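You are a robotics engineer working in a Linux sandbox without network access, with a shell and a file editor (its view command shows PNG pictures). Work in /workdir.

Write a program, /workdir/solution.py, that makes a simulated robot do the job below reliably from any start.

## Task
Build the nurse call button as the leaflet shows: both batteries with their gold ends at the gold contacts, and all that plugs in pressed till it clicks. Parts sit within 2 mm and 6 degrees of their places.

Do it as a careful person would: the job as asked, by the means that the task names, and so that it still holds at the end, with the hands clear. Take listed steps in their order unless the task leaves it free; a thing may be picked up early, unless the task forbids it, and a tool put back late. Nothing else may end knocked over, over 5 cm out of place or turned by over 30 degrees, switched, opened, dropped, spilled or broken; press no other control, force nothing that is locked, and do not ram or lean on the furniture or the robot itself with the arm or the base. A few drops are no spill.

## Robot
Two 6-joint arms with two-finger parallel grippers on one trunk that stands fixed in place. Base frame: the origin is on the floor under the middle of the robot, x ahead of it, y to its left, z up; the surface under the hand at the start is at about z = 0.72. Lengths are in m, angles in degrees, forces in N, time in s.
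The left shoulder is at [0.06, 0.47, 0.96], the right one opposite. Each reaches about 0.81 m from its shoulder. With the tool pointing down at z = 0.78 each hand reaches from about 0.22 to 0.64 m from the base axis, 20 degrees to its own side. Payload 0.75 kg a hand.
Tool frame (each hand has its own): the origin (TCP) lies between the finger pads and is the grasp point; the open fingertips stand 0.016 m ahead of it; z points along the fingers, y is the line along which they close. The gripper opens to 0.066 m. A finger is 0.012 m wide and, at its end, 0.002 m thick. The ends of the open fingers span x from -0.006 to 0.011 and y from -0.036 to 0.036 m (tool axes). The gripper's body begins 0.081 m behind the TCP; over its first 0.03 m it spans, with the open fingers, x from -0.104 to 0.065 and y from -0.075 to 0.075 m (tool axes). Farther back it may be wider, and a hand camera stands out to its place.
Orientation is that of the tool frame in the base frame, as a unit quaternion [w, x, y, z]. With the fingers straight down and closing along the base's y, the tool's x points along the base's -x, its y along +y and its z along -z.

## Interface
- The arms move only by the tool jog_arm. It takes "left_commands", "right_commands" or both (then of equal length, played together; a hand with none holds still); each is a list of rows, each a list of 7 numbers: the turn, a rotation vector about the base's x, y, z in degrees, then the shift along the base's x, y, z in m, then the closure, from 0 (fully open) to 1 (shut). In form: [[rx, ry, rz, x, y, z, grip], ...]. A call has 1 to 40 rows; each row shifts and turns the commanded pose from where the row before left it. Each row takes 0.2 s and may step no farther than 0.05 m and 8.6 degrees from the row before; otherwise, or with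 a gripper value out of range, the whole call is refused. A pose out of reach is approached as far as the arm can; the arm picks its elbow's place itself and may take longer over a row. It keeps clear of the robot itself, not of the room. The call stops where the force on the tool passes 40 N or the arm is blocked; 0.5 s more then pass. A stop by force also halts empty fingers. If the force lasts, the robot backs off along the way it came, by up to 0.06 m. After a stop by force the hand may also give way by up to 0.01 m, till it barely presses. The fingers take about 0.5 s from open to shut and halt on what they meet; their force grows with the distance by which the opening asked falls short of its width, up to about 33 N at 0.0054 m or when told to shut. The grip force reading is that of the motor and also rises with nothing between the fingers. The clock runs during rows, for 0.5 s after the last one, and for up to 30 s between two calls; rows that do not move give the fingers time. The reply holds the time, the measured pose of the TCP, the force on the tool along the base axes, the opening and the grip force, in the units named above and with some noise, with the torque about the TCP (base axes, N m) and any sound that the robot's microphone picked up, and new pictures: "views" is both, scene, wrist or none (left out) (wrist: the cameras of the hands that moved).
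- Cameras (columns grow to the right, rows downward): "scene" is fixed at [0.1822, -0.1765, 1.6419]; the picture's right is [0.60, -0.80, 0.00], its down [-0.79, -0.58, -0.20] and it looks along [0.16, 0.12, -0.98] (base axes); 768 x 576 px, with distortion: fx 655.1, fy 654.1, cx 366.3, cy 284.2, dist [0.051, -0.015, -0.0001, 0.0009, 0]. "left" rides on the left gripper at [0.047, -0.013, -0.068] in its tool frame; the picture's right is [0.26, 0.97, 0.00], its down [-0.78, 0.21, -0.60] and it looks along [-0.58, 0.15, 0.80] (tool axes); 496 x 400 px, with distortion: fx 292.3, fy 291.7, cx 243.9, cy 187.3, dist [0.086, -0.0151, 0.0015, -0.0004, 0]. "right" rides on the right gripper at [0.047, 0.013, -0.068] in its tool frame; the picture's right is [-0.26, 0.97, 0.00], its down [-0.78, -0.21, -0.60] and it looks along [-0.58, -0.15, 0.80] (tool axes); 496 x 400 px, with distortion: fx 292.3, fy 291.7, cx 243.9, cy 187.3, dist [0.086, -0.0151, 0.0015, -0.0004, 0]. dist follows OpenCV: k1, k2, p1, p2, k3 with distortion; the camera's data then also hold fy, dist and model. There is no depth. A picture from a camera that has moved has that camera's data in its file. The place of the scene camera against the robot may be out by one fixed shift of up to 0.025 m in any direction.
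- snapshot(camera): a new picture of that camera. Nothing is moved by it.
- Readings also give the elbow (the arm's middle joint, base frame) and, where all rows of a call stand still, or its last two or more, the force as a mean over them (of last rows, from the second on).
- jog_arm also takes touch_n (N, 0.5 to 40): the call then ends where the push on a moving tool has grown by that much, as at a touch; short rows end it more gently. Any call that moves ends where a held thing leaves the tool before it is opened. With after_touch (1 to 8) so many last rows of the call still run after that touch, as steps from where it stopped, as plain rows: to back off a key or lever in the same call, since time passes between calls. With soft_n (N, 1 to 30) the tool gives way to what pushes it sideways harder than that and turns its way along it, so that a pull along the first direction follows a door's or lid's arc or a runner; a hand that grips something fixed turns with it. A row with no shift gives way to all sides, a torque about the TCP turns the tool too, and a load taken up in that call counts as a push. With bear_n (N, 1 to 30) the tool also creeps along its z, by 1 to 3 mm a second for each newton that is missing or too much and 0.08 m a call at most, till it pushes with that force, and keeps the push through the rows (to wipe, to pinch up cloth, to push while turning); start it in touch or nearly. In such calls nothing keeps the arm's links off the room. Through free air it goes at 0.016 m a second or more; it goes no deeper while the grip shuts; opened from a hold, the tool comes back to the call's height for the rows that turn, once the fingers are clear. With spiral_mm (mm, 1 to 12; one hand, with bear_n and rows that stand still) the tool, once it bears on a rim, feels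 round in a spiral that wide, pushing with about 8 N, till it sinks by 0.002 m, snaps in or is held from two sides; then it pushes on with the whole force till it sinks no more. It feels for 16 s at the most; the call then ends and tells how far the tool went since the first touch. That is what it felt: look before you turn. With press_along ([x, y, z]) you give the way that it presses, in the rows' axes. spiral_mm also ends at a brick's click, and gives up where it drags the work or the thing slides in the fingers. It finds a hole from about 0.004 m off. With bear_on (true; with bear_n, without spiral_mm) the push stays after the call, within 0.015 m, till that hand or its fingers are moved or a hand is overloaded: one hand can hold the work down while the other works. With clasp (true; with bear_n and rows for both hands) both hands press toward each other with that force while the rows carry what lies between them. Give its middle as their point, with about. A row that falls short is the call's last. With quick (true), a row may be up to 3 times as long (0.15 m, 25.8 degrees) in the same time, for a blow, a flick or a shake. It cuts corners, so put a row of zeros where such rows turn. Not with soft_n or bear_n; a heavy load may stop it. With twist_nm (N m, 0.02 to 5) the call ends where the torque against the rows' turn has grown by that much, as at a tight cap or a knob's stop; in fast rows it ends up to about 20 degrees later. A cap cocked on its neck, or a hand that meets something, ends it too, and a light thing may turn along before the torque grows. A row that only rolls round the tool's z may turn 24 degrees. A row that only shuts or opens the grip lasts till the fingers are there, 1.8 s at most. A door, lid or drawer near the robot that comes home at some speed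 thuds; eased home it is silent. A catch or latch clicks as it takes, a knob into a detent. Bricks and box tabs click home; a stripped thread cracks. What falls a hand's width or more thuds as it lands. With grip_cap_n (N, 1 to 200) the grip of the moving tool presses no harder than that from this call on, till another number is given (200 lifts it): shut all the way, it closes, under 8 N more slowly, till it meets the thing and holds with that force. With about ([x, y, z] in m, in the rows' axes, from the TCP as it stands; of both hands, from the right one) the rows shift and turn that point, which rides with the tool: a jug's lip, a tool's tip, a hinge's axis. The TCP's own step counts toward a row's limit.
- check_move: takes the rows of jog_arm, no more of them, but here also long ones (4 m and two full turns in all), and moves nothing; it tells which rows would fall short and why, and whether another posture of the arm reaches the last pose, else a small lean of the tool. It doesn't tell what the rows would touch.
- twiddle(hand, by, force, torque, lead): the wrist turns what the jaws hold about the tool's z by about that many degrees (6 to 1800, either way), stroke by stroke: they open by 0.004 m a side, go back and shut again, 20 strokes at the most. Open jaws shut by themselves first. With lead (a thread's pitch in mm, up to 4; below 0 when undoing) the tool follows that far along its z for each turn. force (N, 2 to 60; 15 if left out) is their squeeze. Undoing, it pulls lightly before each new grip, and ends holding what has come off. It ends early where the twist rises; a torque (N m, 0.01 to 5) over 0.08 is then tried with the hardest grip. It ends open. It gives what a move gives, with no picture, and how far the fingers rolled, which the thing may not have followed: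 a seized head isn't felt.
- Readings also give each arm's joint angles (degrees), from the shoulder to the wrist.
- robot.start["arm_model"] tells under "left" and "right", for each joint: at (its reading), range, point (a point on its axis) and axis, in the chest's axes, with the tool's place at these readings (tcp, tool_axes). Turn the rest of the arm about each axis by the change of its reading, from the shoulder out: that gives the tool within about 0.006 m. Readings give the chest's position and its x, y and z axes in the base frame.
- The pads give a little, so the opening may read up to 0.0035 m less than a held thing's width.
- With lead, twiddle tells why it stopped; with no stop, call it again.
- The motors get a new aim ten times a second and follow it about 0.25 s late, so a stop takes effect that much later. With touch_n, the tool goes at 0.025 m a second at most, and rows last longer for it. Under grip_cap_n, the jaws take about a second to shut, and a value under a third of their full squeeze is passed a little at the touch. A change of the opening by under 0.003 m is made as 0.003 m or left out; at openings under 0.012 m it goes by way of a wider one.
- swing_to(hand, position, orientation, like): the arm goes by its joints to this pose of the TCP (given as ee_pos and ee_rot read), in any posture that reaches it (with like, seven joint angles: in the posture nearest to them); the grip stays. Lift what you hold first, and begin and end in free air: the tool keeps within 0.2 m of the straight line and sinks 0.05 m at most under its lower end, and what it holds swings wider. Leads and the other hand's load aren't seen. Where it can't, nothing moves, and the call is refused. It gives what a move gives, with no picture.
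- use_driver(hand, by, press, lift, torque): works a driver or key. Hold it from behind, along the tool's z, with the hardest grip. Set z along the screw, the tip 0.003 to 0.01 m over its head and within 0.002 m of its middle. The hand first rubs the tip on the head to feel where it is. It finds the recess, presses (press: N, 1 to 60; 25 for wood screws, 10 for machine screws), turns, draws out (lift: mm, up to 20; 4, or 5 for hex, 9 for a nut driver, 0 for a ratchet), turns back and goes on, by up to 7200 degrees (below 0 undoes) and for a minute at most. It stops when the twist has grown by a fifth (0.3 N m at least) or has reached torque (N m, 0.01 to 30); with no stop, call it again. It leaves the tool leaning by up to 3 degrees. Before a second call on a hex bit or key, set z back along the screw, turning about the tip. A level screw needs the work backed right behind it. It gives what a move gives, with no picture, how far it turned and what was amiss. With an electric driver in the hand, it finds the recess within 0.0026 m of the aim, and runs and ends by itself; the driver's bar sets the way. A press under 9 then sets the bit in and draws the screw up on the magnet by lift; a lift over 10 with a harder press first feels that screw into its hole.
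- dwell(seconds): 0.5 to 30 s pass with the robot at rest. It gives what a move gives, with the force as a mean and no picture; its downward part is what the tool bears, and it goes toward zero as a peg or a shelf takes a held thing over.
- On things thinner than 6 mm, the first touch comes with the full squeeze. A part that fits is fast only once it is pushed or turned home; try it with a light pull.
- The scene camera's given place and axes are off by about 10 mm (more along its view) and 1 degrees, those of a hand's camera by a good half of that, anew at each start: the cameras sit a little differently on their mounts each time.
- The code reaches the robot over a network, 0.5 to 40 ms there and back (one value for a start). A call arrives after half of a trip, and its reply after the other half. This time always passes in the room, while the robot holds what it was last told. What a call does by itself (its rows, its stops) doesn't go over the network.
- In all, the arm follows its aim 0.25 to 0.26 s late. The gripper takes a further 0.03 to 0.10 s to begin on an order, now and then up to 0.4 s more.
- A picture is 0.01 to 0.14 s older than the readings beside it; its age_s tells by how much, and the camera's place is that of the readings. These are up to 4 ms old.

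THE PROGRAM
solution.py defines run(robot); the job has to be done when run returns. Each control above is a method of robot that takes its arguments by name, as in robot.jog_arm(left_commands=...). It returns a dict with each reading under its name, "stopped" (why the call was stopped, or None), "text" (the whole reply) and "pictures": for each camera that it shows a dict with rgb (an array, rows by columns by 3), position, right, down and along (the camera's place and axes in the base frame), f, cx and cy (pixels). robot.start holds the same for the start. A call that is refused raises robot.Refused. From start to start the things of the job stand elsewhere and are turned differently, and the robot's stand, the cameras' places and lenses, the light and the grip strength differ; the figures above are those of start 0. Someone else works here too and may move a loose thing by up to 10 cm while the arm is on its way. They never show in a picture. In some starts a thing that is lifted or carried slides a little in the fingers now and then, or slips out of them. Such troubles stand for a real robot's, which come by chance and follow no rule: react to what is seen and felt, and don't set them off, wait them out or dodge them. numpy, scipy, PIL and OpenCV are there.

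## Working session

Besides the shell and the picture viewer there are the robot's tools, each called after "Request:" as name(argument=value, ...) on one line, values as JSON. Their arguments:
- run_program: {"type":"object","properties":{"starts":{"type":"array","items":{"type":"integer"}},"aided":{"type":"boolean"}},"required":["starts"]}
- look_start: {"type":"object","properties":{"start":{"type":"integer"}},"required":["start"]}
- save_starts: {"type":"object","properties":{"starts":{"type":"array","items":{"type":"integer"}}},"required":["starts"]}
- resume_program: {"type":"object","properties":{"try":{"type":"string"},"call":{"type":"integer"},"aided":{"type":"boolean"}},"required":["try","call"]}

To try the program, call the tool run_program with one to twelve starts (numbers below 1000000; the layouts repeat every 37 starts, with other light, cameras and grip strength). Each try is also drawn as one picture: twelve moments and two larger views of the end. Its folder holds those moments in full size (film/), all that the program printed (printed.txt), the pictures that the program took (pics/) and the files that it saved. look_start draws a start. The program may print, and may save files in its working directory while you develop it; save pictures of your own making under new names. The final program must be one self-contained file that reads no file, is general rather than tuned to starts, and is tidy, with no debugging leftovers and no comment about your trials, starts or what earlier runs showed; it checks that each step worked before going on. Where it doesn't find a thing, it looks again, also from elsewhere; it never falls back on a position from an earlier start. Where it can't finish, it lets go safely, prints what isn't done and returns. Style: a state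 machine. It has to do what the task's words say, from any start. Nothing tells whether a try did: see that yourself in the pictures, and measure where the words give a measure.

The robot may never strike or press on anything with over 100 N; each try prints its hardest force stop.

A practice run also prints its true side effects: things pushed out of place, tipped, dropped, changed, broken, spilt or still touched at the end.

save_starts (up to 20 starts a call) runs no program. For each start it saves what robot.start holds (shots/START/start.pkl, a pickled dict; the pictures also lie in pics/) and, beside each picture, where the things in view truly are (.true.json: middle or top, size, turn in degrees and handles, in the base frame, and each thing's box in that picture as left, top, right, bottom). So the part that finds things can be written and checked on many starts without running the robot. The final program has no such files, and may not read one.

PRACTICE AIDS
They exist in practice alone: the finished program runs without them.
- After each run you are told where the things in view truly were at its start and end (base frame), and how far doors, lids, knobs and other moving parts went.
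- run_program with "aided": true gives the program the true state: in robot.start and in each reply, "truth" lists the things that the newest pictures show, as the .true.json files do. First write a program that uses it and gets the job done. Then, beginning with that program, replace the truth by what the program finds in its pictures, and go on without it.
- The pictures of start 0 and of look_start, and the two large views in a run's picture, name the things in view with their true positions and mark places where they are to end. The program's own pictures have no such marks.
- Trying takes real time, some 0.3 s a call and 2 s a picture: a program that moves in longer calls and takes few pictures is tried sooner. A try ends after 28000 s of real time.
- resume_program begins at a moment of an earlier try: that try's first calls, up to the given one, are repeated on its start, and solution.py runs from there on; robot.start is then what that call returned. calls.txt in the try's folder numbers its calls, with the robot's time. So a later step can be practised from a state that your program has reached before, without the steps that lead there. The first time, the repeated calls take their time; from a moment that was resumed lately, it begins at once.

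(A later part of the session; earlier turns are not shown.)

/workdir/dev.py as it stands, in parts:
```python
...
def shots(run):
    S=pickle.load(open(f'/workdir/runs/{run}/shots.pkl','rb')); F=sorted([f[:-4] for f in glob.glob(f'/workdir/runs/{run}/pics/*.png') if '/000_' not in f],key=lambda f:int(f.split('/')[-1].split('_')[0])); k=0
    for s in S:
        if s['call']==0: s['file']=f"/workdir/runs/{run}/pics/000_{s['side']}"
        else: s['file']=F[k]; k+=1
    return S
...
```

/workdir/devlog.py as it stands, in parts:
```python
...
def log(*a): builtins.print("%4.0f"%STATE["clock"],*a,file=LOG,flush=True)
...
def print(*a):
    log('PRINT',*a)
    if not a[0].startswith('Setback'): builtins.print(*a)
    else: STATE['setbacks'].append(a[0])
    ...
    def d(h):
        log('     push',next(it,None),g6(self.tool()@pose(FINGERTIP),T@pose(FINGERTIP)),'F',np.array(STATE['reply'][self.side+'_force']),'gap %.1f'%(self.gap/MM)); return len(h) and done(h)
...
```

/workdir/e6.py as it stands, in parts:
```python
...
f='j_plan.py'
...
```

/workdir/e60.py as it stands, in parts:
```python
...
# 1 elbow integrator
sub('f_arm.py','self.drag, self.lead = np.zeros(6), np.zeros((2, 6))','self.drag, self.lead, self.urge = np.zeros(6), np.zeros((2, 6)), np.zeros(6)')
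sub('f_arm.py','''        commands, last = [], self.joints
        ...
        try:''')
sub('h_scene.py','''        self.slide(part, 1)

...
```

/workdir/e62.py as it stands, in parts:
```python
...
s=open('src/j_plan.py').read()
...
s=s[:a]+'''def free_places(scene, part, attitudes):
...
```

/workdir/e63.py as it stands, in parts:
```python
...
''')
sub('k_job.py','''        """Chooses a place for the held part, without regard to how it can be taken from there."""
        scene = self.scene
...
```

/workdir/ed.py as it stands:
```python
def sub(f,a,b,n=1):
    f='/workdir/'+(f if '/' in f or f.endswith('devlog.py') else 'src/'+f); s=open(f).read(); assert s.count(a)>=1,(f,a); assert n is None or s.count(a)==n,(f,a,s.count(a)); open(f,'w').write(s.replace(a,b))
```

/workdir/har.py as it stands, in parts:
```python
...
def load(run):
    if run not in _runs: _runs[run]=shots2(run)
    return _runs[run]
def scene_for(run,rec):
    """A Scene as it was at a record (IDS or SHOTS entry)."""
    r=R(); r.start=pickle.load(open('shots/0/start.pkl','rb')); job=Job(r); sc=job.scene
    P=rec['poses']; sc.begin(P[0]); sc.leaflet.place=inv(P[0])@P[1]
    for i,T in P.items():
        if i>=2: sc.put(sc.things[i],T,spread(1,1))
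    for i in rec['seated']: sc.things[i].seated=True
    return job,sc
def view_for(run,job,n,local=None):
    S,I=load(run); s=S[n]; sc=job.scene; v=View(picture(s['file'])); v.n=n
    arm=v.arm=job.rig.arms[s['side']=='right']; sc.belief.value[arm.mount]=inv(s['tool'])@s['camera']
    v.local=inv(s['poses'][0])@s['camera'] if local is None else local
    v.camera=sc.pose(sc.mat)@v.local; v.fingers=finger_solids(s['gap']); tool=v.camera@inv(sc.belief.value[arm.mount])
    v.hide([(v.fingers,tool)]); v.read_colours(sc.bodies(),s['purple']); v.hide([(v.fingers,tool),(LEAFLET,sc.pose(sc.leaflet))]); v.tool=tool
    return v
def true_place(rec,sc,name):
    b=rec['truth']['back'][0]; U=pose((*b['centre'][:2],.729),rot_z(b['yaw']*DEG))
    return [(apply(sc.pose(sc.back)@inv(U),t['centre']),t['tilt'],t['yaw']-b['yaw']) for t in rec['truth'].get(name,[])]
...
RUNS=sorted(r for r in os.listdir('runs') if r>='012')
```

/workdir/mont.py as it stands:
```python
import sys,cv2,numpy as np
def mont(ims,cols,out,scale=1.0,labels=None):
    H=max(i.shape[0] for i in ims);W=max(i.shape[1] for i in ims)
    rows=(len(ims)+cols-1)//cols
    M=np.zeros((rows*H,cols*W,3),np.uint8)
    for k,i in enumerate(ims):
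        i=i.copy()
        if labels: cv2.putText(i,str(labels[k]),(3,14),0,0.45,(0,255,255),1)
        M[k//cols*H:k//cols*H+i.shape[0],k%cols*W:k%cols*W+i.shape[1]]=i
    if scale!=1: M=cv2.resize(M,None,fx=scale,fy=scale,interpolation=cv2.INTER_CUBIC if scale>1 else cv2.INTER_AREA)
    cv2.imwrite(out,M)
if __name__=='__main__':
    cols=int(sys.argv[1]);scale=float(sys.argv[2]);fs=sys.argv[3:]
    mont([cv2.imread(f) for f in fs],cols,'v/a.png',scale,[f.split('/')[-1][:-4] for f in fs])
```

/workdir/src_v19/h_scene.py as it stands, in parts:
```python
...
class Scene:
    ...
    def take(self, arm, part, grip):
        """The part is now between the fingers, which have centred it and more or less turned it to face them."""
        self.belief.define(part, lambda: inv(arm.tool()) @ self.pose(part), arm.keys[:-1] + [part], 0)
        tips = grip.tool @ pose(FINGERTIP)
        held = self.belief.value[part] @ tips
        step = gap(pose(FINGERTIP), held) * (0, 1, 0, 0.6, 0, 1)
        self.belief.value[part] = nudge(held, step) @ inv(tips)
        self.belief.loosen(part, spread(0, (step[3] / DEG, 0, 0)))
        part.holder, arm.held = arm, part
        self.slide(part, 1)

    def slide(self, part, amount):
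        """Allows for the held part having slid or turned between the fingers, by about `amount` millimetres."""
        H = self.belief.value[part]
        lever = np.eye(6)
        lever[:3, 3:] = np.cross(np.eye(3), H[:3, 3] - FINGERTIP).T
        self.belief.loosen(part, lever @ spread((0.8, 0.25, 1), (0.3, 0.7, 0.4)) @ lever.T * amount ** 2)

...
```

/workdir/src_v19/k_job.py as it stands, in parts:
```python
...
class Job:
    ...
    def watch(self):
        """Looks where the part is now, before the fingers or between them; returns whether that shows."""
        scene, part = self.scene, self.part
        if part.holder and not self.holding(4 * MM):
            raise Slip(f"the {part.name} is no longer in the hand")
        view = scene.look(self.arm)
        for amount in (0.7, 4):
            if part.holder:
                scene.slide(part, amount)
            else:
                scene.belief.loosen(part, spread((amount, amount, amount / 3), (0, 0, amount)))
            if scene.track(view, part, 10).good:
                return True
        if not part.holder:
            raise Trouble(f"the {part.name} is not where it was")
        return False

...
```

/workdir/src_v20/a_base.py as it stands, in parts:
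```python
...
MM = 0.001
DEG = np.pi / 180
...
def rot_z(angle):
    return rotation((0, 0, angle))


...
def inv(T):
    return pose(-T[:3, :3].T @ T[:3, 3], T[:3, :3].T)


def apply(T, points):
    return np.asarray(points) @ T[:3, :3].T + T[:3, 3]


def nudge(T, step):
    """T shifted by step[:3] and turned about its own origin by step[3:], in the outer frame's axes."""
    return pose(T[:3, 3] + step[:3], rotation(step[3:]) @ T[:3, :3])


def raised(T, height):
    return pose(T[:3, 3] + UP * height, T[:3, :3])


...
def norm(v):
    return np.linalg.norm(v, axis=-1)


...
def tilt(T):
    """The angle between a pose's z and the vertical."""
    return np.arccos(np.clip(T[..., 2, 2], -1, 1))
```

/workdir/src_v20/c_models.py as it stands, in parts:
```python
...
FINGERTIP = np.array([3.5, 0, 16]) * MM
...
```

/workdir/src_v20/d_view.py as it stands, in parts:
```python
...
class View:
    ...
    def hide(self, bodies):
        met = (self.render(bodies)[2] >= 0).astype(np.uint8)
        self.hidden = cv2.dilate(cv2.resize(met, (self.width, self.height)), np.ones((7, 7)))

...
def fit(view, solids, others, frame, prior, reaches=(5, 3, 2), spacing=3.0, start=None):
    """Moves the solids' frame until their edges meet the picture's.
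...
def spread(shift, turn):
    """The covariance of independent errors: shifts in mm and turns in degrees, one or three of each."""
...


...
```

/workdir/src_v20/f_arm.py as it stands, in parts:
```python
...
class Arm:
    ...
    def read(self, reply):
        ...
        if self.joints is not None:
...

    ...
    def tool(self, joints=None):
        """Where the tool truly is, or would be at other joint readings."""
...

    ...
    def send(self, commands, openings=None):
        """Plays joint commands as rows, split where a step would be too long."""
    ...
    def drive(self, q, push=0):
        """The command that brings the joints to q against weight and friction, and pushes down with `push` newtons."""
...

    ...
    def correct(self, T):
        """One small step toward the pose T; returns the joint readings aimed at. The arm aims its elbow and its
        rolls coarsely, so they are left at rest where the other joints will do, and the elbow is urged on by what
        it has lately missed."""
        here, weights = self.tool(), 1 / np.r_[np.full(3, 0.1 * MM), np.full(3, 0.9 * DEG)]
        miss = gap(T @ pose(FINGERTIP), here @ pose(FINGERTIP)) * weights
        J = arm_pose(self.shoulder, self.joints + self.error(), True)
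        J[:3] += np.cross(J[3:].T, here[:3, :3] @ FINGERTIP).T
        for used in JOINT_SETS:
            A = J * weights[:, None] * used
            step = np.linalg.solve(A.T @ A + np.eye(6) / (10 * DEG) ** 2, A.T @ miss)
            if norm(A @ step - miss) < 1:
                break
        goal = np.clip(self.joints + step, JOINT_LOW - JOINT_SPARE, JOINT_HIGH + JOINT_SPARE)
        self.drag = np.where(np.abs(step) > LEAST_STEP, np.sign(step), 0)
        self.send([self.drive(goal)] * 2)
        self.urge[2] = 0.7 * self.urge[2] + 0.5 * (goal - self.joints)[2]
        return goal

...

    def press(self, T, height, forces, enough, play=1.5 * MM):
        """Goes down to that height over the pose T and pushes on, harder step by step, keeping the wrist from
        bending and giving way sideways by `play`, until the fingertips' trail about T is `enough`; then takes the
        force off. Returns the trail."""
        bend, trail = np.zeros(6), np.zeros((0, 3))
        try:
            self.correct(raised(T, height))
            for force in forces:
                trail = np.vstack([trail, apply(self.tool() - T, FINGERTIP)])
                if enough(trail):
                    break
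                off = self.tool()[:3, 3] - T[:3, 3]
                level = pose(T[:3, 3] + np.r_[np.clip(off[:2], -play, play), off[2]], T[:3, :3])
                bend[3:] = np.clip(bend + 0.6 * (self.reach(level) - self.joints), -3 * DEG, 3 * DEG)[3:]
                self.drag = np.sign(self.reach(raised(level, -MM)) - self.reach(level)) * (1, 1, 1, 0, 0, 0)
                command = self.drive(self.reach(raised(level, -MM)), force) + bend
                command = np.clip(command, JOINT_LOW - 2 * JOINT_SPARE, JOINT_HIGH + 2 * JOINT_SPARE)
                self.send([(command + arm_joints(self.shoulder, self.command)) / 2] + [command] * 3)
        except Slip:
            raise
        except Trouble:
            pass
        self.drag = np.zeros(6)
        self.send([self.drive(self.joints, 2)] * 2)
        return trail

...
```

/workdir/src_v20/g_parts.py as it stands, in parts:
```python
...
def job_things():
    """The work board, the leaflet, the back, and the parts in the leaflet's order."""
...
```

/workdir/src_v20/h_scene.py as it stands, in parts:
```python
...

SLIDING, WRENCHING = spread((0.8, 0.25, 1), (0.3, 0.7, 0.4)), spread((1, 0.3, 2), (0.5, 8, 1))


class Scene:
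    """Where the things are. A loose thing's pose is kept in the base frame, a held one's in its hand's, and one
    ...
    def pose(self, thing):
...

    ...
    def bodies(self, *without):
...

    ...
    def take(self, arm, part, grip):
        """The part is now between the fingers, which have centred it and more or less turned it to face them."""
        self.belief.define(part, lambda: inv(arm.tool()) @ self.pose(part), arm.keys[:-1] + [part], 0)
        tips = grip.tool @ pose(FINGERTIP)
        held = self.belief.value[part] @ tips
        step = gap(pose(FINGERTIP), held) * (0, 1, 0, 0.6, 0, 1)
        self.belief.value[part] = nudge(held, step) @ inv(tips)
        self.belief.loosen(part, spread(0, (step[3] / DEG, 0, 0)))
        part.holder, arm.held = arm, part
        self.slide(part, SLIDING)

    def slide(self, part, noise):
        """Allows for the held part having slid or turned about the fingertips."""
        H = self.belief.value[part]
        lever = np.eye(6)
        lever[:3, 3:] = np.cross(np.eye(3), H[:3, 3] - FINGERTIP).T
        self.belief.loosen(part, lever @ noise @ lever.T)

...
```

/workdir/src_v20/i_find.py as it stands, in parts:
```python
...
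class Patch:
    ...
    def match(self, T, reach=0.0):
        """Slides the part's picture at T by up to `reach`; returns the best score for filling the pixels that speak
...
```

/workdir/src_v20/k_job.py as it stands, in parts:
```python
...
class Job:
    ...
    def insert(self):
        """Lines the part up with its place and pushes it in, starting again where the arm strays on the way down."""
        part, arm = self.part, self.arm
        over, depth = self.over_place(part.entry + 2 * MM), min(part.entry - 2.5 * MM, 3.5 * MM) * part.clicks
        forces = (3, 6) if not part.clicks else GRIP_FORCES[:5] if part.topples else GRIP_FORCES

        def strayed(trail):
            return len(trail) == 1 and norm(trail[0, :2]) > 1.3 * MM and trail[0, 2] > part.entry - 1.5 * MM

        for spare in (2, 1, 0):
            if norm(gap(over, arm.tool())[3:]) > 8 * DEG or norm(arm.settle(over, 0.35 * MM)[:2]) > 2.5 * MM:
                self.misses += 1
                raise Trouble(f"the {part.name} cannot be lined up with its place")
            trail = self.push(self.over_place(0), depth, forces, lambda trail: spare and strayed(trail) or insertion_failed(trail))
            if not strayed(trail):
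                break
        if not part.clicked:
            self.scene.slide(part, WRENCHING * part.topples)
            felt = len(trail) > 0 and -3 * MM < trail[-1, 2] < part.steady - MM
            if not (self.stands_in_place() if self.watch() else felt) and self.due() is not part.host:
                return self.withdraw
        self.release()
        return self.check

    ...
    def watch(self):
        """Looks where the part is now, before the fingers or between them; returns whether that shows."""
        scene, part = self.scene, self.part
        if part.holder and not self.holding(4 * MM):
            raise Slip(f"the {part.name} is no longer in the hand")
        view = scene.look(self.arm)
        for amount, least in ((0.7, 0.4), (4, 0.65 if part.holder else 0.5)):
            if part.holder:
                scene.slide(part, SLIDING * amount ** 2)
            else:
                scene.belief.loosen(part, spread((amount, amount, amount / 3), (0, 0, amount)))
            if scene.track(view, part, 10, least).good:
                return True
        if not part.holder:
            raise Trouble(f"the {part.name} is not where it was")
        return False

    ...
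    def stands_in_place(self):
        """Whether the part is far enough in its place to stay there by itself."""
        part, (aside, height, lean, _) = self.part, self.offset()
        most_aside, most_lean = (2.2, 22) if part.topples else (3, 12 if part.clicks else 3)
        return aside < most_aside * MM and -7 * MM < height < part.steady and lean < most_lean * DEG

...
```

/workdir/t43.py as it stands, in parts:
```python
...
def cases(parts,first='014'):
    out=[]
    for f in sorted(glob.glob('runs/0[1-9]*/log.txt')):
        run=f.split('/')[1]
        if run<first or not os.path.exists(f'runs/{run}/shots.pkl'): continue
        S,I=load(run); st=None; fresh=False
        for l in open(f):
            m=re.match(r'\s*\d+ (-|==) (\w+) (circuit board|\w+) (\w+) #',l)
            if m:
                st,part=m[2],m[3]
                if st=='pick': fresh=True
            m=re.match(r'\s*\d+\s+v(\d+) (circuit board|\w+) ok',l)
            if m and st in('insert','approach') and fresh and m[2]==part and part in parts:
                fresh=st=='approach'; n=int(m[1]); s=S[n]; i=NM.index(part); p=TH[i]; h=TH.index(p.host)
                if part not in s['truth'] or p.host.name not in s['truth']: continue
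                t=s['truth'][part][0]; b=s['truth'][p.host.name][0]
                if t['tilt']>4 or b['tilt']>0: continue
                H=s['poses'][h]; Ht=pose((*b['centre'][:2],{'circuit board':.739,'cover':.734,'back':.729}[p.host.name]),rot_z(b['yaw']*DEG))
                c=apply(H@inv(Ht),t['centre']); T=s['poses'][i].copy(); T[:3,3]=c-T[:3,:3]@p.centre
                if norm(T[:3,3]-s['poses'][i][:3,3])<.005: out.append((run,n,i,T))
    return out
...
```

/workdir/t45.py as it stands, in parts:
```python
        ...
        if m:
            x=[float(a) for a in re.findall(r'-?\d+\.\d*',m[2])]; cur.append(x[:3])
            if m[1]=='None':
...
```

Request:
run_program(starts=[21,22,36,28], aided=true)

```text
start 21: the program ran to its end; ended at 421 s after 286 calls; force stops 0; side effects: nc card is still touched; picture: runs/042_start21/film.png
truly, at the start (base frame, m): circuit board middle [0.545, 0.2, 0.741], turned -90.0 degrees; signal lamp middle [0.562, 0.281, 0.736], turned -4.0 degrees; round buzzer middle [0.465, 0.15, 0.735], turned -90.0 degrees; push switch middle [0.427, -0.019, 0.736], turned -20.0 degrees; radio module middle [0.431, 0.286, 0.735], turned -176.0 degrees; battery cell middle [0.341, -0.073, 0.736], turned -151.0 degrees; battery cell middle [0.334, -0.145, 0.736], turned 136.0 degrees; call unit cover middle [0.382, 0.103, 0.742], turned 69.0 degrees; round call key middle [0.524, -0.223, 0.737], turned 144.0 degrees; lamp lens middle [0.349, -0.023, 0.737], turned 159.0 degrees; purple work board middle [0.46, 0.015, 0.728], turned -90.0 degrees; call unit back middle [0.51, 0.015, 0.739], turned -90.0 degrees; call button leaflet middle [0.698, 0.013, 0.853], turned -90.0 degrees
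truly, at the end (base frame, m): circuit board middle [0.508, 0.045, 0.752], turned -90.0 degrees; round buzzer middle [0.465, 0.15, 0.735], turned -90.0 degrees; push switch middle [0.427, -0.019, 0.736], turned -20.0 degrees; battery cell middle [0.341, -0.073, 0.736], turned -151.0 degrees; battery cell middle [0.334, -0.145, 0.736], turned 136.0 degrees; call unit cover middle [0.382, 0.103, 0.742], turned 69.0 degrees; lamp lens middle [0.349, -0.023, 0.737], turned 159.0 degrees; call unit back middle [0.509, 0.015, 0.741], turned -90.0 degrees; purple work board middle [0.46, 0.015, 0.728], turned -90.0 degrees; call button leaflet middle [0.698, 0.013, 0.853], turned -90.0 degrees
0 5 z [2.3 6.5 6.9 1.  5.9 0.3 0.4 5. ] rad 0.9 1.1 tan 0.3
1 3 z [2.6 6.2 7.1 7.1 2.8 4.1 6.6 6.9] rad 0.4 1.0 tan 0.4
2 5 z [2.9 6.7 6.7 3.3 3.8 6.6 4.4 2.7] rad 0.0 1.1 tan 0.2
3 7 z [4.7 6.6 2.7 4.  3.2 4.8 4.7 2.5] rad -0.4 0.7 tan 0.3
calls 286 pics 29 real 564 cpu 101 setbacks 0

start 22: the program ran to its end; ended at 388 s after 300 calls; force stops 0; side effects: nc card is still touched; picture: runs/042_start22/film.png
truly, at the start (base frame, m): circuit board middle [0.545, 0.2, 0.741], turned -90.0 degrees; signal lamp middle [0.393, 0.149, 0.736], turned -42.0 degrees; round buzzer middle [0.497, 0.154, 0.735], turned 47.0 degrees; push switch middle [0.443, 0.142, 0.736], turned -173.0 degrees; radio module middle [0.33, 0.226, 0.735], turned -150.0 degrees; battery cell middle [0.554, -0.192, 0.736], turned -5.0 degrees; battery cell middle [0.45, -0.218, 0.736], turned -54.0 degrees; call unit cover middle [0.419, 0.257, 0.742], turned -92.0 degrees; round call key middle [0.419, -0.115, 0.737], turned 89.0 degrees; lamp lens middle [0.347, -0.226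, 0.737], turned 73.0 degrees; purple work board middle [0.46, 0.015, 0.728], turned -90.0 degrees; call unit back middle [0.51, 0.015, 0.739], turned -90.0 degrees; call button leaflet middle [0.695, 0.026, 0.853], turned -90.0 degrees
truly, at the end (base frame, m): circuit board middle [0.508, 0.045, 0.753], turned -90.0 degrees; signal lamp middle [0.393, 0.149, 0.736], turned -42.0 degrees; round buzzer middle [0.497, 0.154, 0.735], turned 47.0 degrees; push switch middle [0.443, 0.142, 0.736], turned -173.0 degrees; radio module middle [0.33, 0.226, 0.735], turned -150.0 degrees; battery cell middle [0.554, -0.191, 0.736], turned -5.0 degrees; battery cell middle [0.451, -0.218, 0.736], turned -54.0 degrees; call unit cover middle [0.419, 0.257, 0.742], turned -92.0 degrees; round call key middle [0.419, -0.115, 0.737], turned 89.0 degrees; lamp lens middle [0.347, -0.226, 0.737], turned 73.0 degrees; call unit back middle [0.51, 0.015, 0.739], turned -90.0 degrees; purple work board middle [0.46, 0.015, 0.728], turned -90.0 degrees; call button leaflet middle [0.695, 0.026, 0.853], turned -90.0 degrees
0 2 z [6.4 0.3 6.6 6.7 6.5 6.5 5.8 0.4] rad 1.6 1.1 tan 0.5
1 2 z [6.8 7.4 6.6 6.7 7.  4.1 2.4 6.2] rad 1.0 0.6 tan 0.3
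2 8 z [2.9 2.2 4.3 2.5 3.3 1.2 1.5 2.1] rad -0.8 0.2 tan 0.3
3 6 z [6.6 4.1 3.7 3.9 3.6 6.9 3.7 3.7] rad -0.2 0.9 tan 0.3
calls 300 pics 24 real 540 cpu 66 setbacks 0

start 36: the program ran to its end; ended at 412 s after 290 calls; force stops 0; side effects: nc card is still touched; picture: runs/042_start36/film.png
truly, at the start (base frame, m): circuit board middle [0.495, 0.2, 0.741], turned -90.0 degrees; signal lamp middle [0.352, 0.173, 0.736], turned 100.0 degrees; round buzzer middle [0.405, 0.07, 0.735], turned 55.0 degrees; push switch middle [0.397, 0.111, 0.736], turned -124.0 degrees; radio module middle [0.428, 0.244, 0.735], turned -137.0 degrees; battery cell middle [0.44, -0.204, 0.736], turned -159.0 degrees; battery cell middle [0.34, -0.133, 0.736], turned -119.0 degrees; call unit cover middle [0.312, 0.049, 0.742], turned -108.0 degrees; round call key middle [0.265, -0.256, 0.733], turned -122.0 degrees; lamp lens middle [0.344, -0.181, 0.737], turned 83.0 degrees; call unit back middle [0.46, 0.015, 0.739], turned -90.0 degrees; purple work board middle [0.41, 0.015, 0.728], turned -90.0 degrees; call button leaflet middle [0.645, 0.015, 0.853], turned -90.0 degrees
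truly, at the end (base frame, m): circuit board middle [0.461, 0.043, 0.759], turned -90.0 degrees; signal lamp middle [0.352, 0.173, 0.736], turned 100.0 degrees; round buzzer middle [0.405, 0.07, 0.735], turned 55.0 degrees; push switch middle [0.397, 0.111, 0.736], turned -124.0 degrees; radio module middle [0.428, 0.244, 0.735], turned -137.0 degrees; battery cell middle [0.44, -0.205, 0.736], turned -159.0 degrees; battery cell middle [0.341, -0.134, 0.736], turned -119.0 degrees; call unit cover middle [0.312, 0.049, 0.742], turned -108.0 degrees; round call key middle [0.265, -0.256, 0.733], turned -121.0 degrees; lamp lens middle [0.344, -0.181, 0.737], turned 83.0 degrees; call unit back middle [0.46, 0.015, 0.739], turned -90.0 degrees; purple work board middle [0.41, 0.015, 0.728], turned -90.0 degrees; call button leaflet middle [0.645, 0.015, 0.853], turned -90.0 degrees
0 3 z [6.7 0.2 6.5 6.8 6.5 0.9 0.5 6.7] rad 1.5 1.1 tan 0.3
1 2 z [6.4 7.1 3.1 2.  6.9 6.4 6.6 6. ] rad 0.4 0.8 tan 0.1
2 6 z [2.  3.4 3.4 6.6 6.4 2.  1.  3.3] rad -0.6 0.6 tan 0.3
3 6 z [1.3 4.7 7.3 4.9 4.8 3.5 3.  7. ] rad -0.0 1.0 tan 0.3
calls 290 pics 30 real 554 cpu 90 setbacks 0

start 28: the program ran to its end; ended at 422 s after 327 calls; force stops 0; side effects: nc card is still touched; picture: runs/042_start28/film.png
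truly, at the start (base frame, m): circuit board middle [0.545, 0.15, 0.741], turned -90.0 degrees; signal lamp middle [0.39, 0.071, 0.736], turned -29.0 degrees; round buzzer middle [0.431, 0.137, 0.735], turned 9.0 degrees; push switch middle [0.474, 0.115, 0.736], turned 64.0 degrees; radio module middle [0.356, 0.114, 0.735], turned 151.0 degrees; battery cell middle [0.56, -0.284, 0.736], turned -25.0 degrees; battery cell middle [0.488, -0.24, 0.736], turned 119.0 degrees; call unit cover middle [0.39, -0.035, 0.742], turned -90.0 degrees; round call key middle [0.373, -0.169, 0.737], turned -132.0 degrees; lamp lens middle [0.408, -0.226, 0.737], turned -110.0 degrees; purple work board middle [0.46, -0.035, 0.728], turned -90.0 degrees; call unit back middle [0.51, -0.035, 0.739], turned -90.0 degrees; call button leaflet middle [0.699, -0.024, 0.853], turned -90.0 degrees
truly, at the end (base frame, m): circuit board middle [0.507, -0.005, 0.757], turned -91.0 degrees; signal lamp middle [0.39, 0.071, 0.736], turned -29.0 degrees; round buzzer middle [0.431, 0.137, 0.735], turned 9.0 degrees; push switch middle [0.474, 0.115, 0.736], turned 64.0 degrees; radio module middle [0.356, 0.114, 0.735], turned 151.0 degrees; battery cell middle [0.56, -0.283, 0.736], turned -25.0 degrees; battery cell middle [0.489, -0.24, 0.736], turned 119.0 degrees; call unit cover middle [0.39, -0.035, 0.742], turned -90.0 degrees; round call key middle [0.373, -0.169, 0.737], turned -132.0 degrees; lamp lens middle [0.408, -0.226, 0.737], turned -110.0 degrees; call unit back middle [0.509, -0.035, 0.739], turned -90.0 degrees; purple work board middle [0.46, -0.035, 0.728], turned -90.0 degrees; call button leaflet middle [0.699, -0.024, 0.853], turned -90.0 degrees
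0 4 z [ 0.1  0.8  6.5  6.9  7.  -0.8  0.1  6.2] rad 1.5 1.8 tan 0.3
1 3 z [3.7 6.8 7.  3.3 5.9 6.4 6.7 3.5] rad 0.8 1.2 tan 0.6
2 3 z [7.4 6.6 6.7 3.  4.5 3.5 6.3 6.2] rad 0.8 0.9 tan 0.6
3 7 z [2.  3.7 4.3 2.7 6.4 4.6 3.5 4.9] rad -0.6 0.4 tan 0.2
calls 327 pics 24 real 590 cpu 79 setbacks 0
```

```bash
cd /workdir && python - <<'E'
from ed import sub
sub('f_arm.py','self.send([self.drive(goal)] * 2)','self.send([self.drive(q) for q in (self.joints, goal, goal)])')
sub('f_arm.py','''            self.correct(raised(T, height))
            for force in forces:''','''            self.descend(T, height)
            for force in forces:''')
sub('f_arm.py','''    def press(self, T''','''    def descend(self, T, height):
        """Goes down to that height over the pose T in short steps, so that the wrist cannot run ahead of the arm."""
        for _ in range(int((self.tool() - T)[2, 3] / (2 * MM)) + 1):
            left = apply(self.tool() - T, FINGERTIP)[2] - height
            if left < MM:
                break
            self.correct(raised(T, height + max(left - 2 * MM, 0)))

    def press(self, T''')
E
awk '/- insert lens/{c++} c>=3 && c<=4' runs/041_start21/log.txt | grep -v "id[0-9]\|work board\| back " | awk '/put_away|set_down/{s=1} /- pick/{s=0} !s' | head -44 | cut -c1-150; python tl.py 041_start29 switch "circuit board" | sed -n 1,30p | cut -c1-200
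```

```text
 813 - insert lens left #479 cpu 146   [ 0.4  0.1 -1.2] [ 1.4 -2.2  0.3]
 814    settle [ 0.3  1.1 -5.2] -> [ 0.1 -0.3  0.2] [ 0.3 -0.4 -0.4] 1
 815      push 4 [ 0.9 -0.7  4.4] [-0.5  0.1  0.6] F [ 1.2 -1.   2.4] gap 16.5
 816      push 8 [1.  1.1 0.8] [-0.2 -0.2  0.3] F [ 2.6 -3.2  1.2] gap 16.5
 818      push 12 [ 1.2  0.8 -0.3] [-0.2 -0.2  0.3] F [ 10.1 -10.5   8.7] gap 16.5
 819      push 16 [ 1.1  0.9 -0.3] [-0.2 -0.1  0.3] F [ 3.5 -2.5 11.3] gap 16.5
 820      push 19 [ 1.1  1.  -0.5] [-0.1 -0.1  0.3] F [ 12.2 -11.6  14.2] gap 16.5
 823      push None [1.5 0.3 1.5] [-0.1 -0.2  0.1] F [ 2.6 -2.8  0.6] gap 16.5
 823    v120 cover ok 90/94 s2.2 [-0.2  0.  -0.7] [-0.  0.  0.]
 823    v120 lens ok 54/54 s1.5 [ 1.3 -1.4  0.4] [-8.2 -8.2 -1. ]
 823 - withdraw lens left #488 cpu 146   [ 0.3  0.  -1.4] [  1.8 -13.8   1.1]
 824    v121 cover ok 114/118 s1.9 [-0.2 -0.  -0.2] [ 0.2  0.2 -0.1]
 824    v121 lens ok 53/54 s0.4 [-0.1  0.1  0.3] [-0.5 -0.5 -0. ]
 824 PRINT Setback: the lens does not go in.
 824 - recover lens left #490 cpu 146   [ 0.5  0.1 -1.7] [  1.8 -14.5   1.1]
 826 - deliver lens left #491 cpu 146 U[-62.8   1.1  60.2] tilt 13 yaw 44 | err [-0.8  0.1  0.2] tilt 2 yaw -79  [ 0.5  0.1 -1.7] [  1.8 -14.5   1.1]
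 826    v122 cover ok 117/129 s2.0 [-0.2 -0.1  0.2] [ 0.1  0.2 -0.1]
 826    v122 lens ok 37/54 s0.4 [-0.   0.1  0.1] [ 0.4  0.4 -0.1]
 826    plan held>5 lw18:9>9 cost 3.3 0.2s
 856 - pick lens left #508 cpu 150   
 864    v127 lens ok 80/80 s0.9 [0.8 0.3 0. ] [-0.1 -0.3 -0.1]
 865    v128 lens ok 103/103 s0.3 [0.  0.2 0.1] [ 0.1 -0.  -0. ]
 867    settle [ 0.4 -2.3 -3.3] -> [-0.5  0.6 -1.7] [ 0.1  0.6 -0.4] 2
 873    settle [ 1.  -0.   0.2] -> [ 0.6 -0.8  0.3] [ 0.2 -0.1 -0.7] 5
 877 - deliver lens left #522 cpu 150 U[-220.6  -17.1   40.2] tilt 0 yaw 91 | err [-0.6  0.9  0.2] tilt 0 yaw -62  [-0.9  0.  -0.1] [-0.  -0.1 -0. ]
 877    v129 lens ok 49/63 s0.9 [0.  0.2 0.6] [ 0.1 -0.6 -0. ]
 877    plan held>8 cost 1.1 0.2s
 877 - approach lens left #523 cpu 151   [-0.9  0.2 -0.7] [-0.  -0.7  0. ]
 881    v130 cover ok 105/132 s1.1 [-0.2 -0.  -0.2] [0.  0.1 0. ]
 881    v130 lens ok 53/62 s0.6 [0.  0.1 0.1] [-0.3 -0.3 -0. ]
 883    v131 cover ok 93/112 s2.2 [-0.2  0.1 -0.7] [ 0.1  0.1 -0. ]
 883    v131 lens ok 58/62 s0.5 [-0.1  0.1  0.2] [-0.3 -0.3 -0. ]
 883 - insert lens left #527 cpu 151   [-0.6  0.2 -1.1] [ 0.  -1.6  0.2]
 890    settle [ 1.   0.2 -3.5] -> [ 0.9 -0.2  0.1] [ 0.6  0.  -0.3] 8
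 891      push 4 [0.3 0.  2.6] [-0.9 -0.1  0.4] F [-6.9  5.6  3.3] gap 16.2
 893      push 8 [0.1 0.2 2. ] [-0.1  0.1  0.2] F [-3.9  3.4  5.3] gap 16.2
 894      push 12 [ 0.5  0.3 -0.1] [ 0.  -0.2  0.1] F [ 8.4 -7.7  7.5] gap 16.2
 895      push 16 [ 0.5  0.3 -0.5] [ 0.1 -0.2  0. ] F [ 6.3 -6.9 12.5] gap 16.2
 897      push 19 [ 0.5  0.5 -0.8] [ 0.1 -0.2 -0.1] F [ 3.3 -4.8 14.8] gap 16.2
 899      push None [ 0.7  0.3 -0.3] [ 0.1 -0.2 -0.1] F [ 2.8 -1.4  2.7] gap 16.2
 899    v132 cover ok 75/94 s2.6 [-0.2  0.  -0.9] [-0.  0.  0.]
 899    v132 lens ok 53/53 s1.6 [ 1.3 -1.6  0.3] [-8.8 -8.8  0.2]
 899 - withdraw lens left #543 cpu 151   [-0.6  0.  -1.2] [  0. -14.  -0.]
 900    v133 cover ok 97/114 s1.9 [-0.3 -0.  -0.2] [0.2 0.1 0. ]
switch: v2#8 -180 -20 7 t0 y3 | v18#74 -179 -19 7 t0 y3 | v27#109 -180 -19 7 t0 y3 | v34#137 -179 -19 7 t0 y3 | v58#251 -181 -19 7 t0 y3 | v62#266 -181 -21 36 t4 y3 | v63#268 -10 0 56 t5 y-179 | v64#2
circuit board: v2#8 -185 35 12 t0 y0 | v14#43 -187 33 40 t0 y0 | v15#45 -28 0 47 t0 y0 | v16#47 -28 0 26 t0 y0 | v17#70 -30 -1 14 t0 y0 | v18#74 -29 0 14 t0 y0 | v27#109 -30 0 14 t0 y0 | v34#137 -29 0
```

```bash
cd /workdir && export OMP_NUM_THREADS=1 OPENBLAS_NUM_THREADS=1 && cat > t52.py <<'E'
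from har import *
import re,sys
TIP=spread(0,(0,7,0)); rows=[]
for run in [r for r in RUNS if r[:3] in sys.argv[1].split(',')]:
    S,I=load(run); st=None; seen=set()
    for l in open(f'runs/{run}/log.txt'):
        m=re.match(r'\s*\d+ (-|==) (\w+) (circuit board|\w+) (\w+) #',l)
        if m: st,part=m[2],m[3]
        m=re.match(r'\s*\d+\s+v(\d+) (circuit board|\w+) ok (\d+)/(\d+)',l)
        if not(m and st in('deliver','approach','insert','withdraw','set_down') and m[2]==part): continue
        n=int(m[1]); sup=int(m[3])/int(m[4]); s=S[n]
        if sup>.75 or part=='battery' or part not in s['truth']: continue
        job,sc=scene_for(run,s); v=view_for(run,job,n); v.hide([(v.fingers,v.tool)]); p=[t for t in sc.things if t.name==part][0]; T=sc.pose(p)
        R=v.tool[:3,:3]; lever=np.eye(6); lever[:3,3:]=np.cross(np.eye(3),(inv(v.tool)@T)[:3,3]-FINGERTIP).T; B=np.kron(np.eye(2),R)@lever
        C=B@(16*SLIDING+TIP*p.topples)@B.T+spread(.15,.15); prior=np.linalg.inv(C); dr=np.random.default_rng(0).multivariate_normal(np.zeros(6),C,10)
        others=sc.bodies(p)+[(v.fingers,v.tool)]
        b=max((fit(v,p.in_hand,others,T,prior,[24,14,8,5,3,2],start=nudge(T,1.5*dr[k]*(k>0))) for k in range(10)),key=lambda f:f.merit)
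        t=s['truth'][part][0]; acc=b.support>=max(.65,sup+.2)
        rows.append((part,acc))
        if acc:
            c,_,_=true_place(s,sc,part)[0]
            print(run,n,st[:5],part,'%.2f->%.2f'%(sup,b.support),'tilt %.0f->%.0f true %s'%(tilt(T)/DEG,tilt(b.frame)/DEG,t['tilt']),'moved',((apply(b.frame,p.centre)-apply(T,p.centre))/MM).round(1),'err',((apply(T,p.centre)-c)/MM).round(1),flush=True)
from collections import Counter
print(Counter(rows))
E
(python t52.py 036 > /tmp/a.txt 2>&1 & python t52.py 041 > /tmp/b.txt 2>&1; wait); cat /tmp/a.txt /tmp/b.txt | cut -c1-420
```

```text
036_start1 19 deliv circuit board 0.62->0.86 tilt 2->8 true 10 moved [-0.1  0.6  0.8] err [-0.1 -0.9 -0.8]
036_start25 62 inser radio 0.65->0.97 tilt 1->3 true 9 moved [-3.5  2.5  4.7] err [-2.5  2.3  1.7]
036_start3 31 inser buzzer 0.62->0.88 tilt 2->14 true 12 moved [ 0.9 -1.1  0.8] err [-0.5  0.7  0.8]
036_start3 32 inser buzzer 0.59->0.84 tilt 1->17 true 12 moved [ 1.2 -1.2  0.6] err [-0.4  0.9  1.2]
036_start3 149 inser cover 0.54->0.81 tilt 2->11 true 10 moved [-0.1 -2.4  1.2] err [-1.   2.  -2.7]
036_start32 32 inser buzzer 0.61->0.98 tilt 0->17 true 14 moved [ 1.3 -0.6 -0.6] err [-1.5  1.1  0.7]
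036_start32 34 inser buzzer 0.71->0.98 tilt 0->17 true 14 moved [ 1.4 -0.4  1.8] err [-1.7 -0.1 -1.9]
036_start32 35 inser buzzer 0.68->1.00 tilt 0->20 true 15 moved [ 1.7 -0.4  3.5] err [-1.8 -0.3 -2.4]
036_start32 178 inser lens 0.66->0.97 tilt 1->1 true 1 moved [1.2 0.7 3.8] err [-1.9 -0.6 -7.8]
Counter({('cover', False): 10, ('circuit board', False): 6, ('key', False): 5, ('lens', False): 5, ('buzzer', True): 5, ('radio', False): 4, ('buzzer', False): 4, ('switch', False): 2, ('circuit board', True): 1, ('radio', True): 1, ('cover', True): 1, ('lens', True): 1})
041_start23 32 appro buzzer 0.65->0.93 tilt 3->7 true 5 moved [2.5 0.3 5.7] err [-2.6 -0.8 -4.7]
041_start29 25 appro buzzer 0.74->0.97 tilt 0->22 true 2 moved [-4.6  0.2 -5.7] err [-0.2  0.8 -1.2]
041_start29 26 appro buzzer 0.68->0.97 tilt 0->23 true 2 moved [-4.4  0.1 -5.4] err [-0.5  0.7 -0.9]
041_start35 39 appro buzzer 0.69->0.97 tilt 2->19 true 2 moved [-3.  -0.3 -3.2] err [-0.4 -1.2 -1.4]
Counter({('switch', False): 11, ('cover', False): 8, ('lens', False): 7, ('key', False): 5, ('circuit board', False): 5, ('buzzer', True): 4, ('radio', False): 3, ('buzzer', False): 1})
```

```bash
cd /workdir && python - <<'E'
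from ed import sub
sub('k_job.py','''            self.scene.slide(part, WRENCHING * part.topples)
''','')
sub('h_scene.py','''SLIDING, WRENCHING = spread((0.8, 0.25, 1), (0.3, 0.7, 0.4)), spread((1, 0.3, 2), (0.5, 8, 1))


''','')
sub('h_scene.py','''        self.slide(part, SLIDING)

    def slide(self, part, noise):
        """Allows for the held part having slid or turned about the fingertips."""''','''        self.slide(part, 1)

    def slide(self, part, amount):
        """Allows for the held part having slid or turned between the fingers, by about `amount` millimetres."""''')
sub('h_scene.py','lever @ noise @ lever.T','lever @ spread((0.8, 0.25, 1), (0.3, 0.7, 0.4)) @ lever.T * amount ** 2')
sub('k_job.py','scene.slide(part, SLIDING * amount ** 2)','scene.slide(part, amount)')
sub('k_job.py','''        most_aside, most_lean = (2.2, 22) if part.topples else (3, 12 if part.clicks else 3)
        return aside < most_aside * MM and -7 * MM < height < part.steady and lean < most_lean * DEG''','''        near = aside < (2.2 if part.topples and height > part.steady - 1.5 * MM else 3.2) * MM
        return near and -7 * MM < height < part.steady and lean < (15 if part.clicks else 3) * DEG''')
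E
python tl.py 041_start29 switch | tr '|' '\n' | sed -n 8,24p | tr '\n' '|'; echo;  awk '/- insert switch/{c++} c>=1' runs/041_start29/log.txt | grep -v "work board\| back " | grep -v "id[0-9]* \(lens\|key\|battery\)" | head -62 | cut -c1-170
```

```text
 v64#270 -11 0 32 t5 y-179 | v65#280 -11 -1 25 t4 y179 | v66#284 -2 -3 19 t90 y-98 | v75#309 -2 -6 19 t90 y-96 | v80#328 -3 -5 48 t91 y67 | v81#330 -250 -3 19 t91 y-151 | v82#340 -250 -4 9 t90 y128 | v97#381 -251 -7 38 t90 y85 | v98#383 -2 -6 47 t90 y73 | v99#385 0 -4 28 t90 y93 | v100#412 -1 -4 19 t90 y138 | v101#416 -1 -4 19 t90 y-99 | v112#445 -2 -3 50 t90 y126 | v113#447 83 -136 21 t103 y0 | v114#456 79 -130 7 t90 y0 | v119#474 82 -135 36 t90 y-92 | v120#476 -6 -67 21 t25 y0 |
 565 - insert switch left #270 cpu 145   [-1.9  0.2  1. ] [-0.5 -3.8  0.5]
 569    settle [ 0.6 -0.2 -0.8] -> [ 0.2 -0.5  1. ] [-0.5  0.1 -0.4] 4
 570      push 4 [-0.4 -1.2  3.6] [ 0.3 -0.3  0.5] F [ 1.3 -0.8  3.2] gap 13.3
 572      push 8 [-1.   0.1  2.5] [ 0.3 -0.1 -0.6] F [-10.3   7.2   7.9] gap 13.3
 573      push 12 [-0.8  0.4  2.3] [ 0.6 -0.4 -0.9] F [-5.8  3.4 12.1] gap 13.3
 574      push 16 [-0.6  0.5  2. ] [ 0.9 -0.6 -1.2] F [-6.9  2.6 15.7] gap 13.3
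 575      push 19 [-0.6  0.4  2.4] [ 1.1 -1.  -1.3] F [ 8.  -6.2  2. ] gap 13.3
 575    v65 circuit board ok 99/139 s3.1 [0.4 1.  0.7] [0.1 0.  0.1]
 575    v65 switch ok 32/46 s0.4 [-0.   0.1  0.6] [1.3 0.1 0.3]
 581 - check switch left #282 cpu 146   
 582    v66 circuit board ok 190/236 s1.9 [-0.3 -0.4  0. ] [-0.1  0.   0.2]
 582    v66 switch BAD 25/56 s1.7 [ 0.4 -0.3 -2.1] [1.1 3.  0.4]
 582 - inspect switch left #284 cpu 146   
 585    v67 circuit board ok 225/240 s0.8 [-0.1 -0.1 -0. ] [-0.1  0.1  0.1]
 585    v67 switch BAD 20/56 s1.2 [-0.3  0.  -0.1] [ 0.6 -3.2  0.2]
 588    v68 circuit board ok 201/226 s1.1 [-0.1 -0.2  0.1] [0.1 0.  0. ]
 588    v68 switch BAD 27/76 s2.0 [ 0.6  1.1 -1. ] [ 0.9 -0.3 -0.8]
 593    v69 circuit board ok 169/228 s2.6 [-0.2  0.5  0.4] [ 0.3  0.  -0. ]
 593    v69 switch ok 25/46 s3.5 [ 0.1 -1.1 -3.5] [7.1 1.5 0.5]
 593 - examine switch left #290 cpu 148   
 595    v70 circuit board ok 221/244 s0.9 [-0.1 -0.2 -0.1] [-0.  0. -0.]
 595     id136 switch [70] merit 1.26 odd 0.15 sure 0 U[-2.2 -3.6 21. ] tilt 86 yaw 89 | err [-0.2 -0.6  2. ] tilt 90 yaw -98 2.1s
 601    v71 circuit board ok 131/178 s1.3 [-0.1 -0.3 -0.1] [ 0.1 -0.   0. ]
 606    v72 circuit board ok 182/192 s0.6 [ 0.   0.1 -0.1] [0. 0. 0.]
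 606     id137 switch [70, 71, 72] merit 0.95 odd 0.15 sure 0 U[-1.9 -3.9 20.7] tilt 87 yaw 89 | err [ 0.1 -0.9  1.7] tilt 90 yaw -98 3.5s
 606    v72 switch ok 35/45 s0.5 [ 0.3  0.5 -1. ] [ 0.2 -1.  -0.3]
 606 - decide switch left #296 cpu 154 U[-2.4 -3.7 19.7] tilt 87 yaw 89 | err [-0.4 -0.7  0.7] tilt 90 yaw -98 [ 4.7  7.  87.2 -0.9] 
 606 - plan switch left #296 cpu 154   
 606    plan rw14:34~5>42~12 lw14:18>18 cost 21.5 2.9s
 606 - pick switch right #296 cpu 157   
 625    v73 circuit board ok 131/136 s0.8 [ 0.1  0.1 -0.2] [-0.1  0.   0.1]
 625    v73 switch ok 33/40 s0.6 [ 0.1 -0.   0.2] [ 1.   0.1 -0.2]
 626    v74 circuit board ok 112/136 s1.2 [ 0.1  0.1 -0.2] [-0.   0.1  0.1]
 626    v74 switch ok 35/40 s0.8 [-0.1 -0.2  0.3] [ 0.9 -0.1 -0.5]
 627    settle [ 2.   2.3 -1.4] -> [ 0.6  0.8 -0.1] [ 0.3 -0.1 -0.5] 1
 629    settle [0.1 0.3 0.6] -> [0.1 0.3 0.6] [-0.1  0.2 -0.1] 0
 636 PRINT Setback: the fingers did not close on the switch as they should.
 636 - recover switch right #306 cpu 158   
 637 == next_part switch right #307 cpu 158   
 637 - examine switch right #307 cpu 158   
 643    v75 circuit board ok 210/259 s1.7 [-0.2 -0.3 -0.2] [-0.   0.  -0.1]
 643     id138 switch [75] merit 0.95 odd 0.15 sure 0 U[-3.3 -4.5 15.4] tilt 87 yaw 87 | err [-1.3  1.5 -3.6] tilt 90 yaw -96 1.0s
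 658    v76 circuit board ok 136/141 s2.0 [-0.1 -0.6 -0.2] [ 0.  -0.  -0.2]
 672    v77 circuit board ok 127/146 s1.3 [-0.2 -0.  -0.2] [-0.   0.  -0.1]
 672     id139 switch [75, 76, 77] merit 0.95 odd 0.15 sure 0 U[-2.1 -5.5 20.1] tilt 96 yaw 88 | err [-0.1  0.5  1.1] tilt 90 yaw -96 6.1s
 672    v77 switch ok 23/28 s0.5 [-0.1 -0.9  0.9] [0.1 0.2 0.4]
 672 - decide switch right #315 cpu 166 U[-1.3 -5.6 21. ] tilt 96 yaw 88 | err [0.7 0.4 2. ] tilt 90 yaw -96 [ 6.8  9.4 96.3 -1.1] 
 672 - plan switch right #315 cpu 166   
 672    plan lw14:21>27t90 lw14:36>42~12 lw14:18>18 cost 26.5 2.5s
 672 - pick switch left #315 cpu 168   
 693    v78 circuit board ok 186/246 s1.1 [-0.1 -0.2  0. ] [-0.  -0.  -0.1]
 693    v78 switch ok 31/37 s1.7 [ 0.2  1.9 -1.8] [-2.5  0.6 -0.1]
 695    v79 circuit board ok 207/254 s1.0 [-0.2 -0.1  0.1] [-0.1  0.  -0. ]
 695    v79 switch ok 41/52 s1.4 [-0.2  0.   0. ] [0.3 1.  0.2]
 697    settle [-1.  -0.7 -3.9] -> [1.1 0.4 0.8] [-0.   0.6 -0. ] 2
 700    settle [ 0.4 -0.7  2. ] -> [-0.6 -0.4  0.5] [-0.3 -0.   0. ] 2
 704 - deliver switch left #327 cpu 169 U[-4.2 -5.4 48.1] tilt 95 yaw 18 | err [-1.2 -0.4  0.1] tilt 91 yaw 67  [ 1.2  0.  -0.2] [-0.1  0.6  0. ]
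 704    v80 circuit board BAD 26/172 s4.2 [-0.8  0.2  0.3] [0.1 0.2 0.3]
 704    v80 switch ok 32/40 s4.2 [ 0.3 -1.   1.7] [-5.4 -0.1  0.7]
 704    plan held>21t90 lw14:27>39~24 lw14:18>18 cost 21.5 0.7s
 704 - set_down switch left #328 cpu 170   [ 2.8 -0.3 -2. ] [ 0.3  5.8 -0.4]
 712    v81 switch ok 36/43 s1.7 [ 0.1 -0.2  0.7] [-1.5 -0.7  0.1]
```

```bash
cd /workdir && export OMP_NUM_THREADS=1 OPENBLAS_NUM_THREADS=1 && cat > t53.py <<'E'
from dev import *
import re
from collections import defaultdict
TH=job_things(); NM=[t.name for t in TH]; D=defaultdict(list)
def hold(l): return np.array(re.findall(r'-?\d+\.\d*',l[l.rindex('[',0,l.rindex('[')):]),float)
for f in sorted(glob.glob('runs/0[1-9]*/log.txt')):
    run=f.split('/')[1]
    if run<'029' or run[:3] in('040','042') or not os.path.exists(f'runs/{run}/shots.pkl'): continue
    S,I=pickle.load(open(f'runs/{run}/shots.pkl','rb')); st=None; fresh=False; L=open(f).read().split('\n'); h0=None
    for k,l in enumerate(L):
        m=re.match(r'\s*\d+ (-|==) (\w+) (circuit board|\w+) (\w+) #',l)
        if m:
            st,part=m[2],m[3]
            if st=='pick': fresh=True; h0=None
            if st=='deliver' and h0 is None and fresh: h0=hold(l)
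        m=re.match(r'\s*\d+\s+v(\d+) (circuit board|\w+) ok',l)
        if m and m[2]==part and h0 is not None and fresh and part!='battery' and (st=='insert' and run<'041' or st=='approach' and ' - insert' in L[k+1]):
            fresh=False; s=S[int(m[1])]; i=NM.index(part); p=TH[i]; h=TH.index(p.host)
            if part not in s['truth'] or p.host.name not in s['truth']: continue
            t=s['truth'][part][0]; b=s['truth'][p.host.name][0]
            H=s['poses'][h]; ztrue={'circuit board':.739,'cover':.734,'back':.729}[p.host.name]; Ht=pose((*b['centre'][:2],ztrue),rot_z(b['yaw']*DEG))
            e=H[:3,:3]@(apply(inv(H),apply(s['poses'][i],p.centre))-apply(inv(Ht),t['centre']))/MM; R=s['tool'][:3,:3]
            if run>='041': d=R@(hold(L[k+1])-h0)[:3]
            else: d=R@(hold([x for x in L[:k] if ' - insert' in x][-1])-h0)[:3]+hold(l)[:3]
            if norm(e)<9: D[part].append((e[2],e[2]-d[2],norm(e[:2]),norm((e-d)[:2])))
for k,v in D.items():
    a=np.array(v); dd=a[:,0]-a[:,1]; g=-np.sum(a[:,1]*dd)/np.sum(dd*dd)
    print(k,len(a),'z upd %.1f±%.1f frozen %.1f±%.1f best gain %.2f'%(a[:,0].mean(),a[:,0].std(),a[:,1].mean(),a[:,1].std(),g),'| lateral rms upd %.2f frozen %.2f'%tuple(np.sqrt((a[:,2:]**2).mean(0))),'| frozen worst',np.sort(a[:,1])[[0,1,-2,-1]].round(1))
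E
python t53.py
```

```text
Traceback (most recent call last):
  File "/workdir/t53.py", line 24, in <module>
    else: d=R@(hold([x for x in L[:k] if ' - insert' in x][-1])-h0)[:3]+hold(l)[:3]
                    ~~~~~~~~~~~~~~~~~~~~~~~~~~~~~~~~~~~~~~^^^^
IndexError: list index out of range
```

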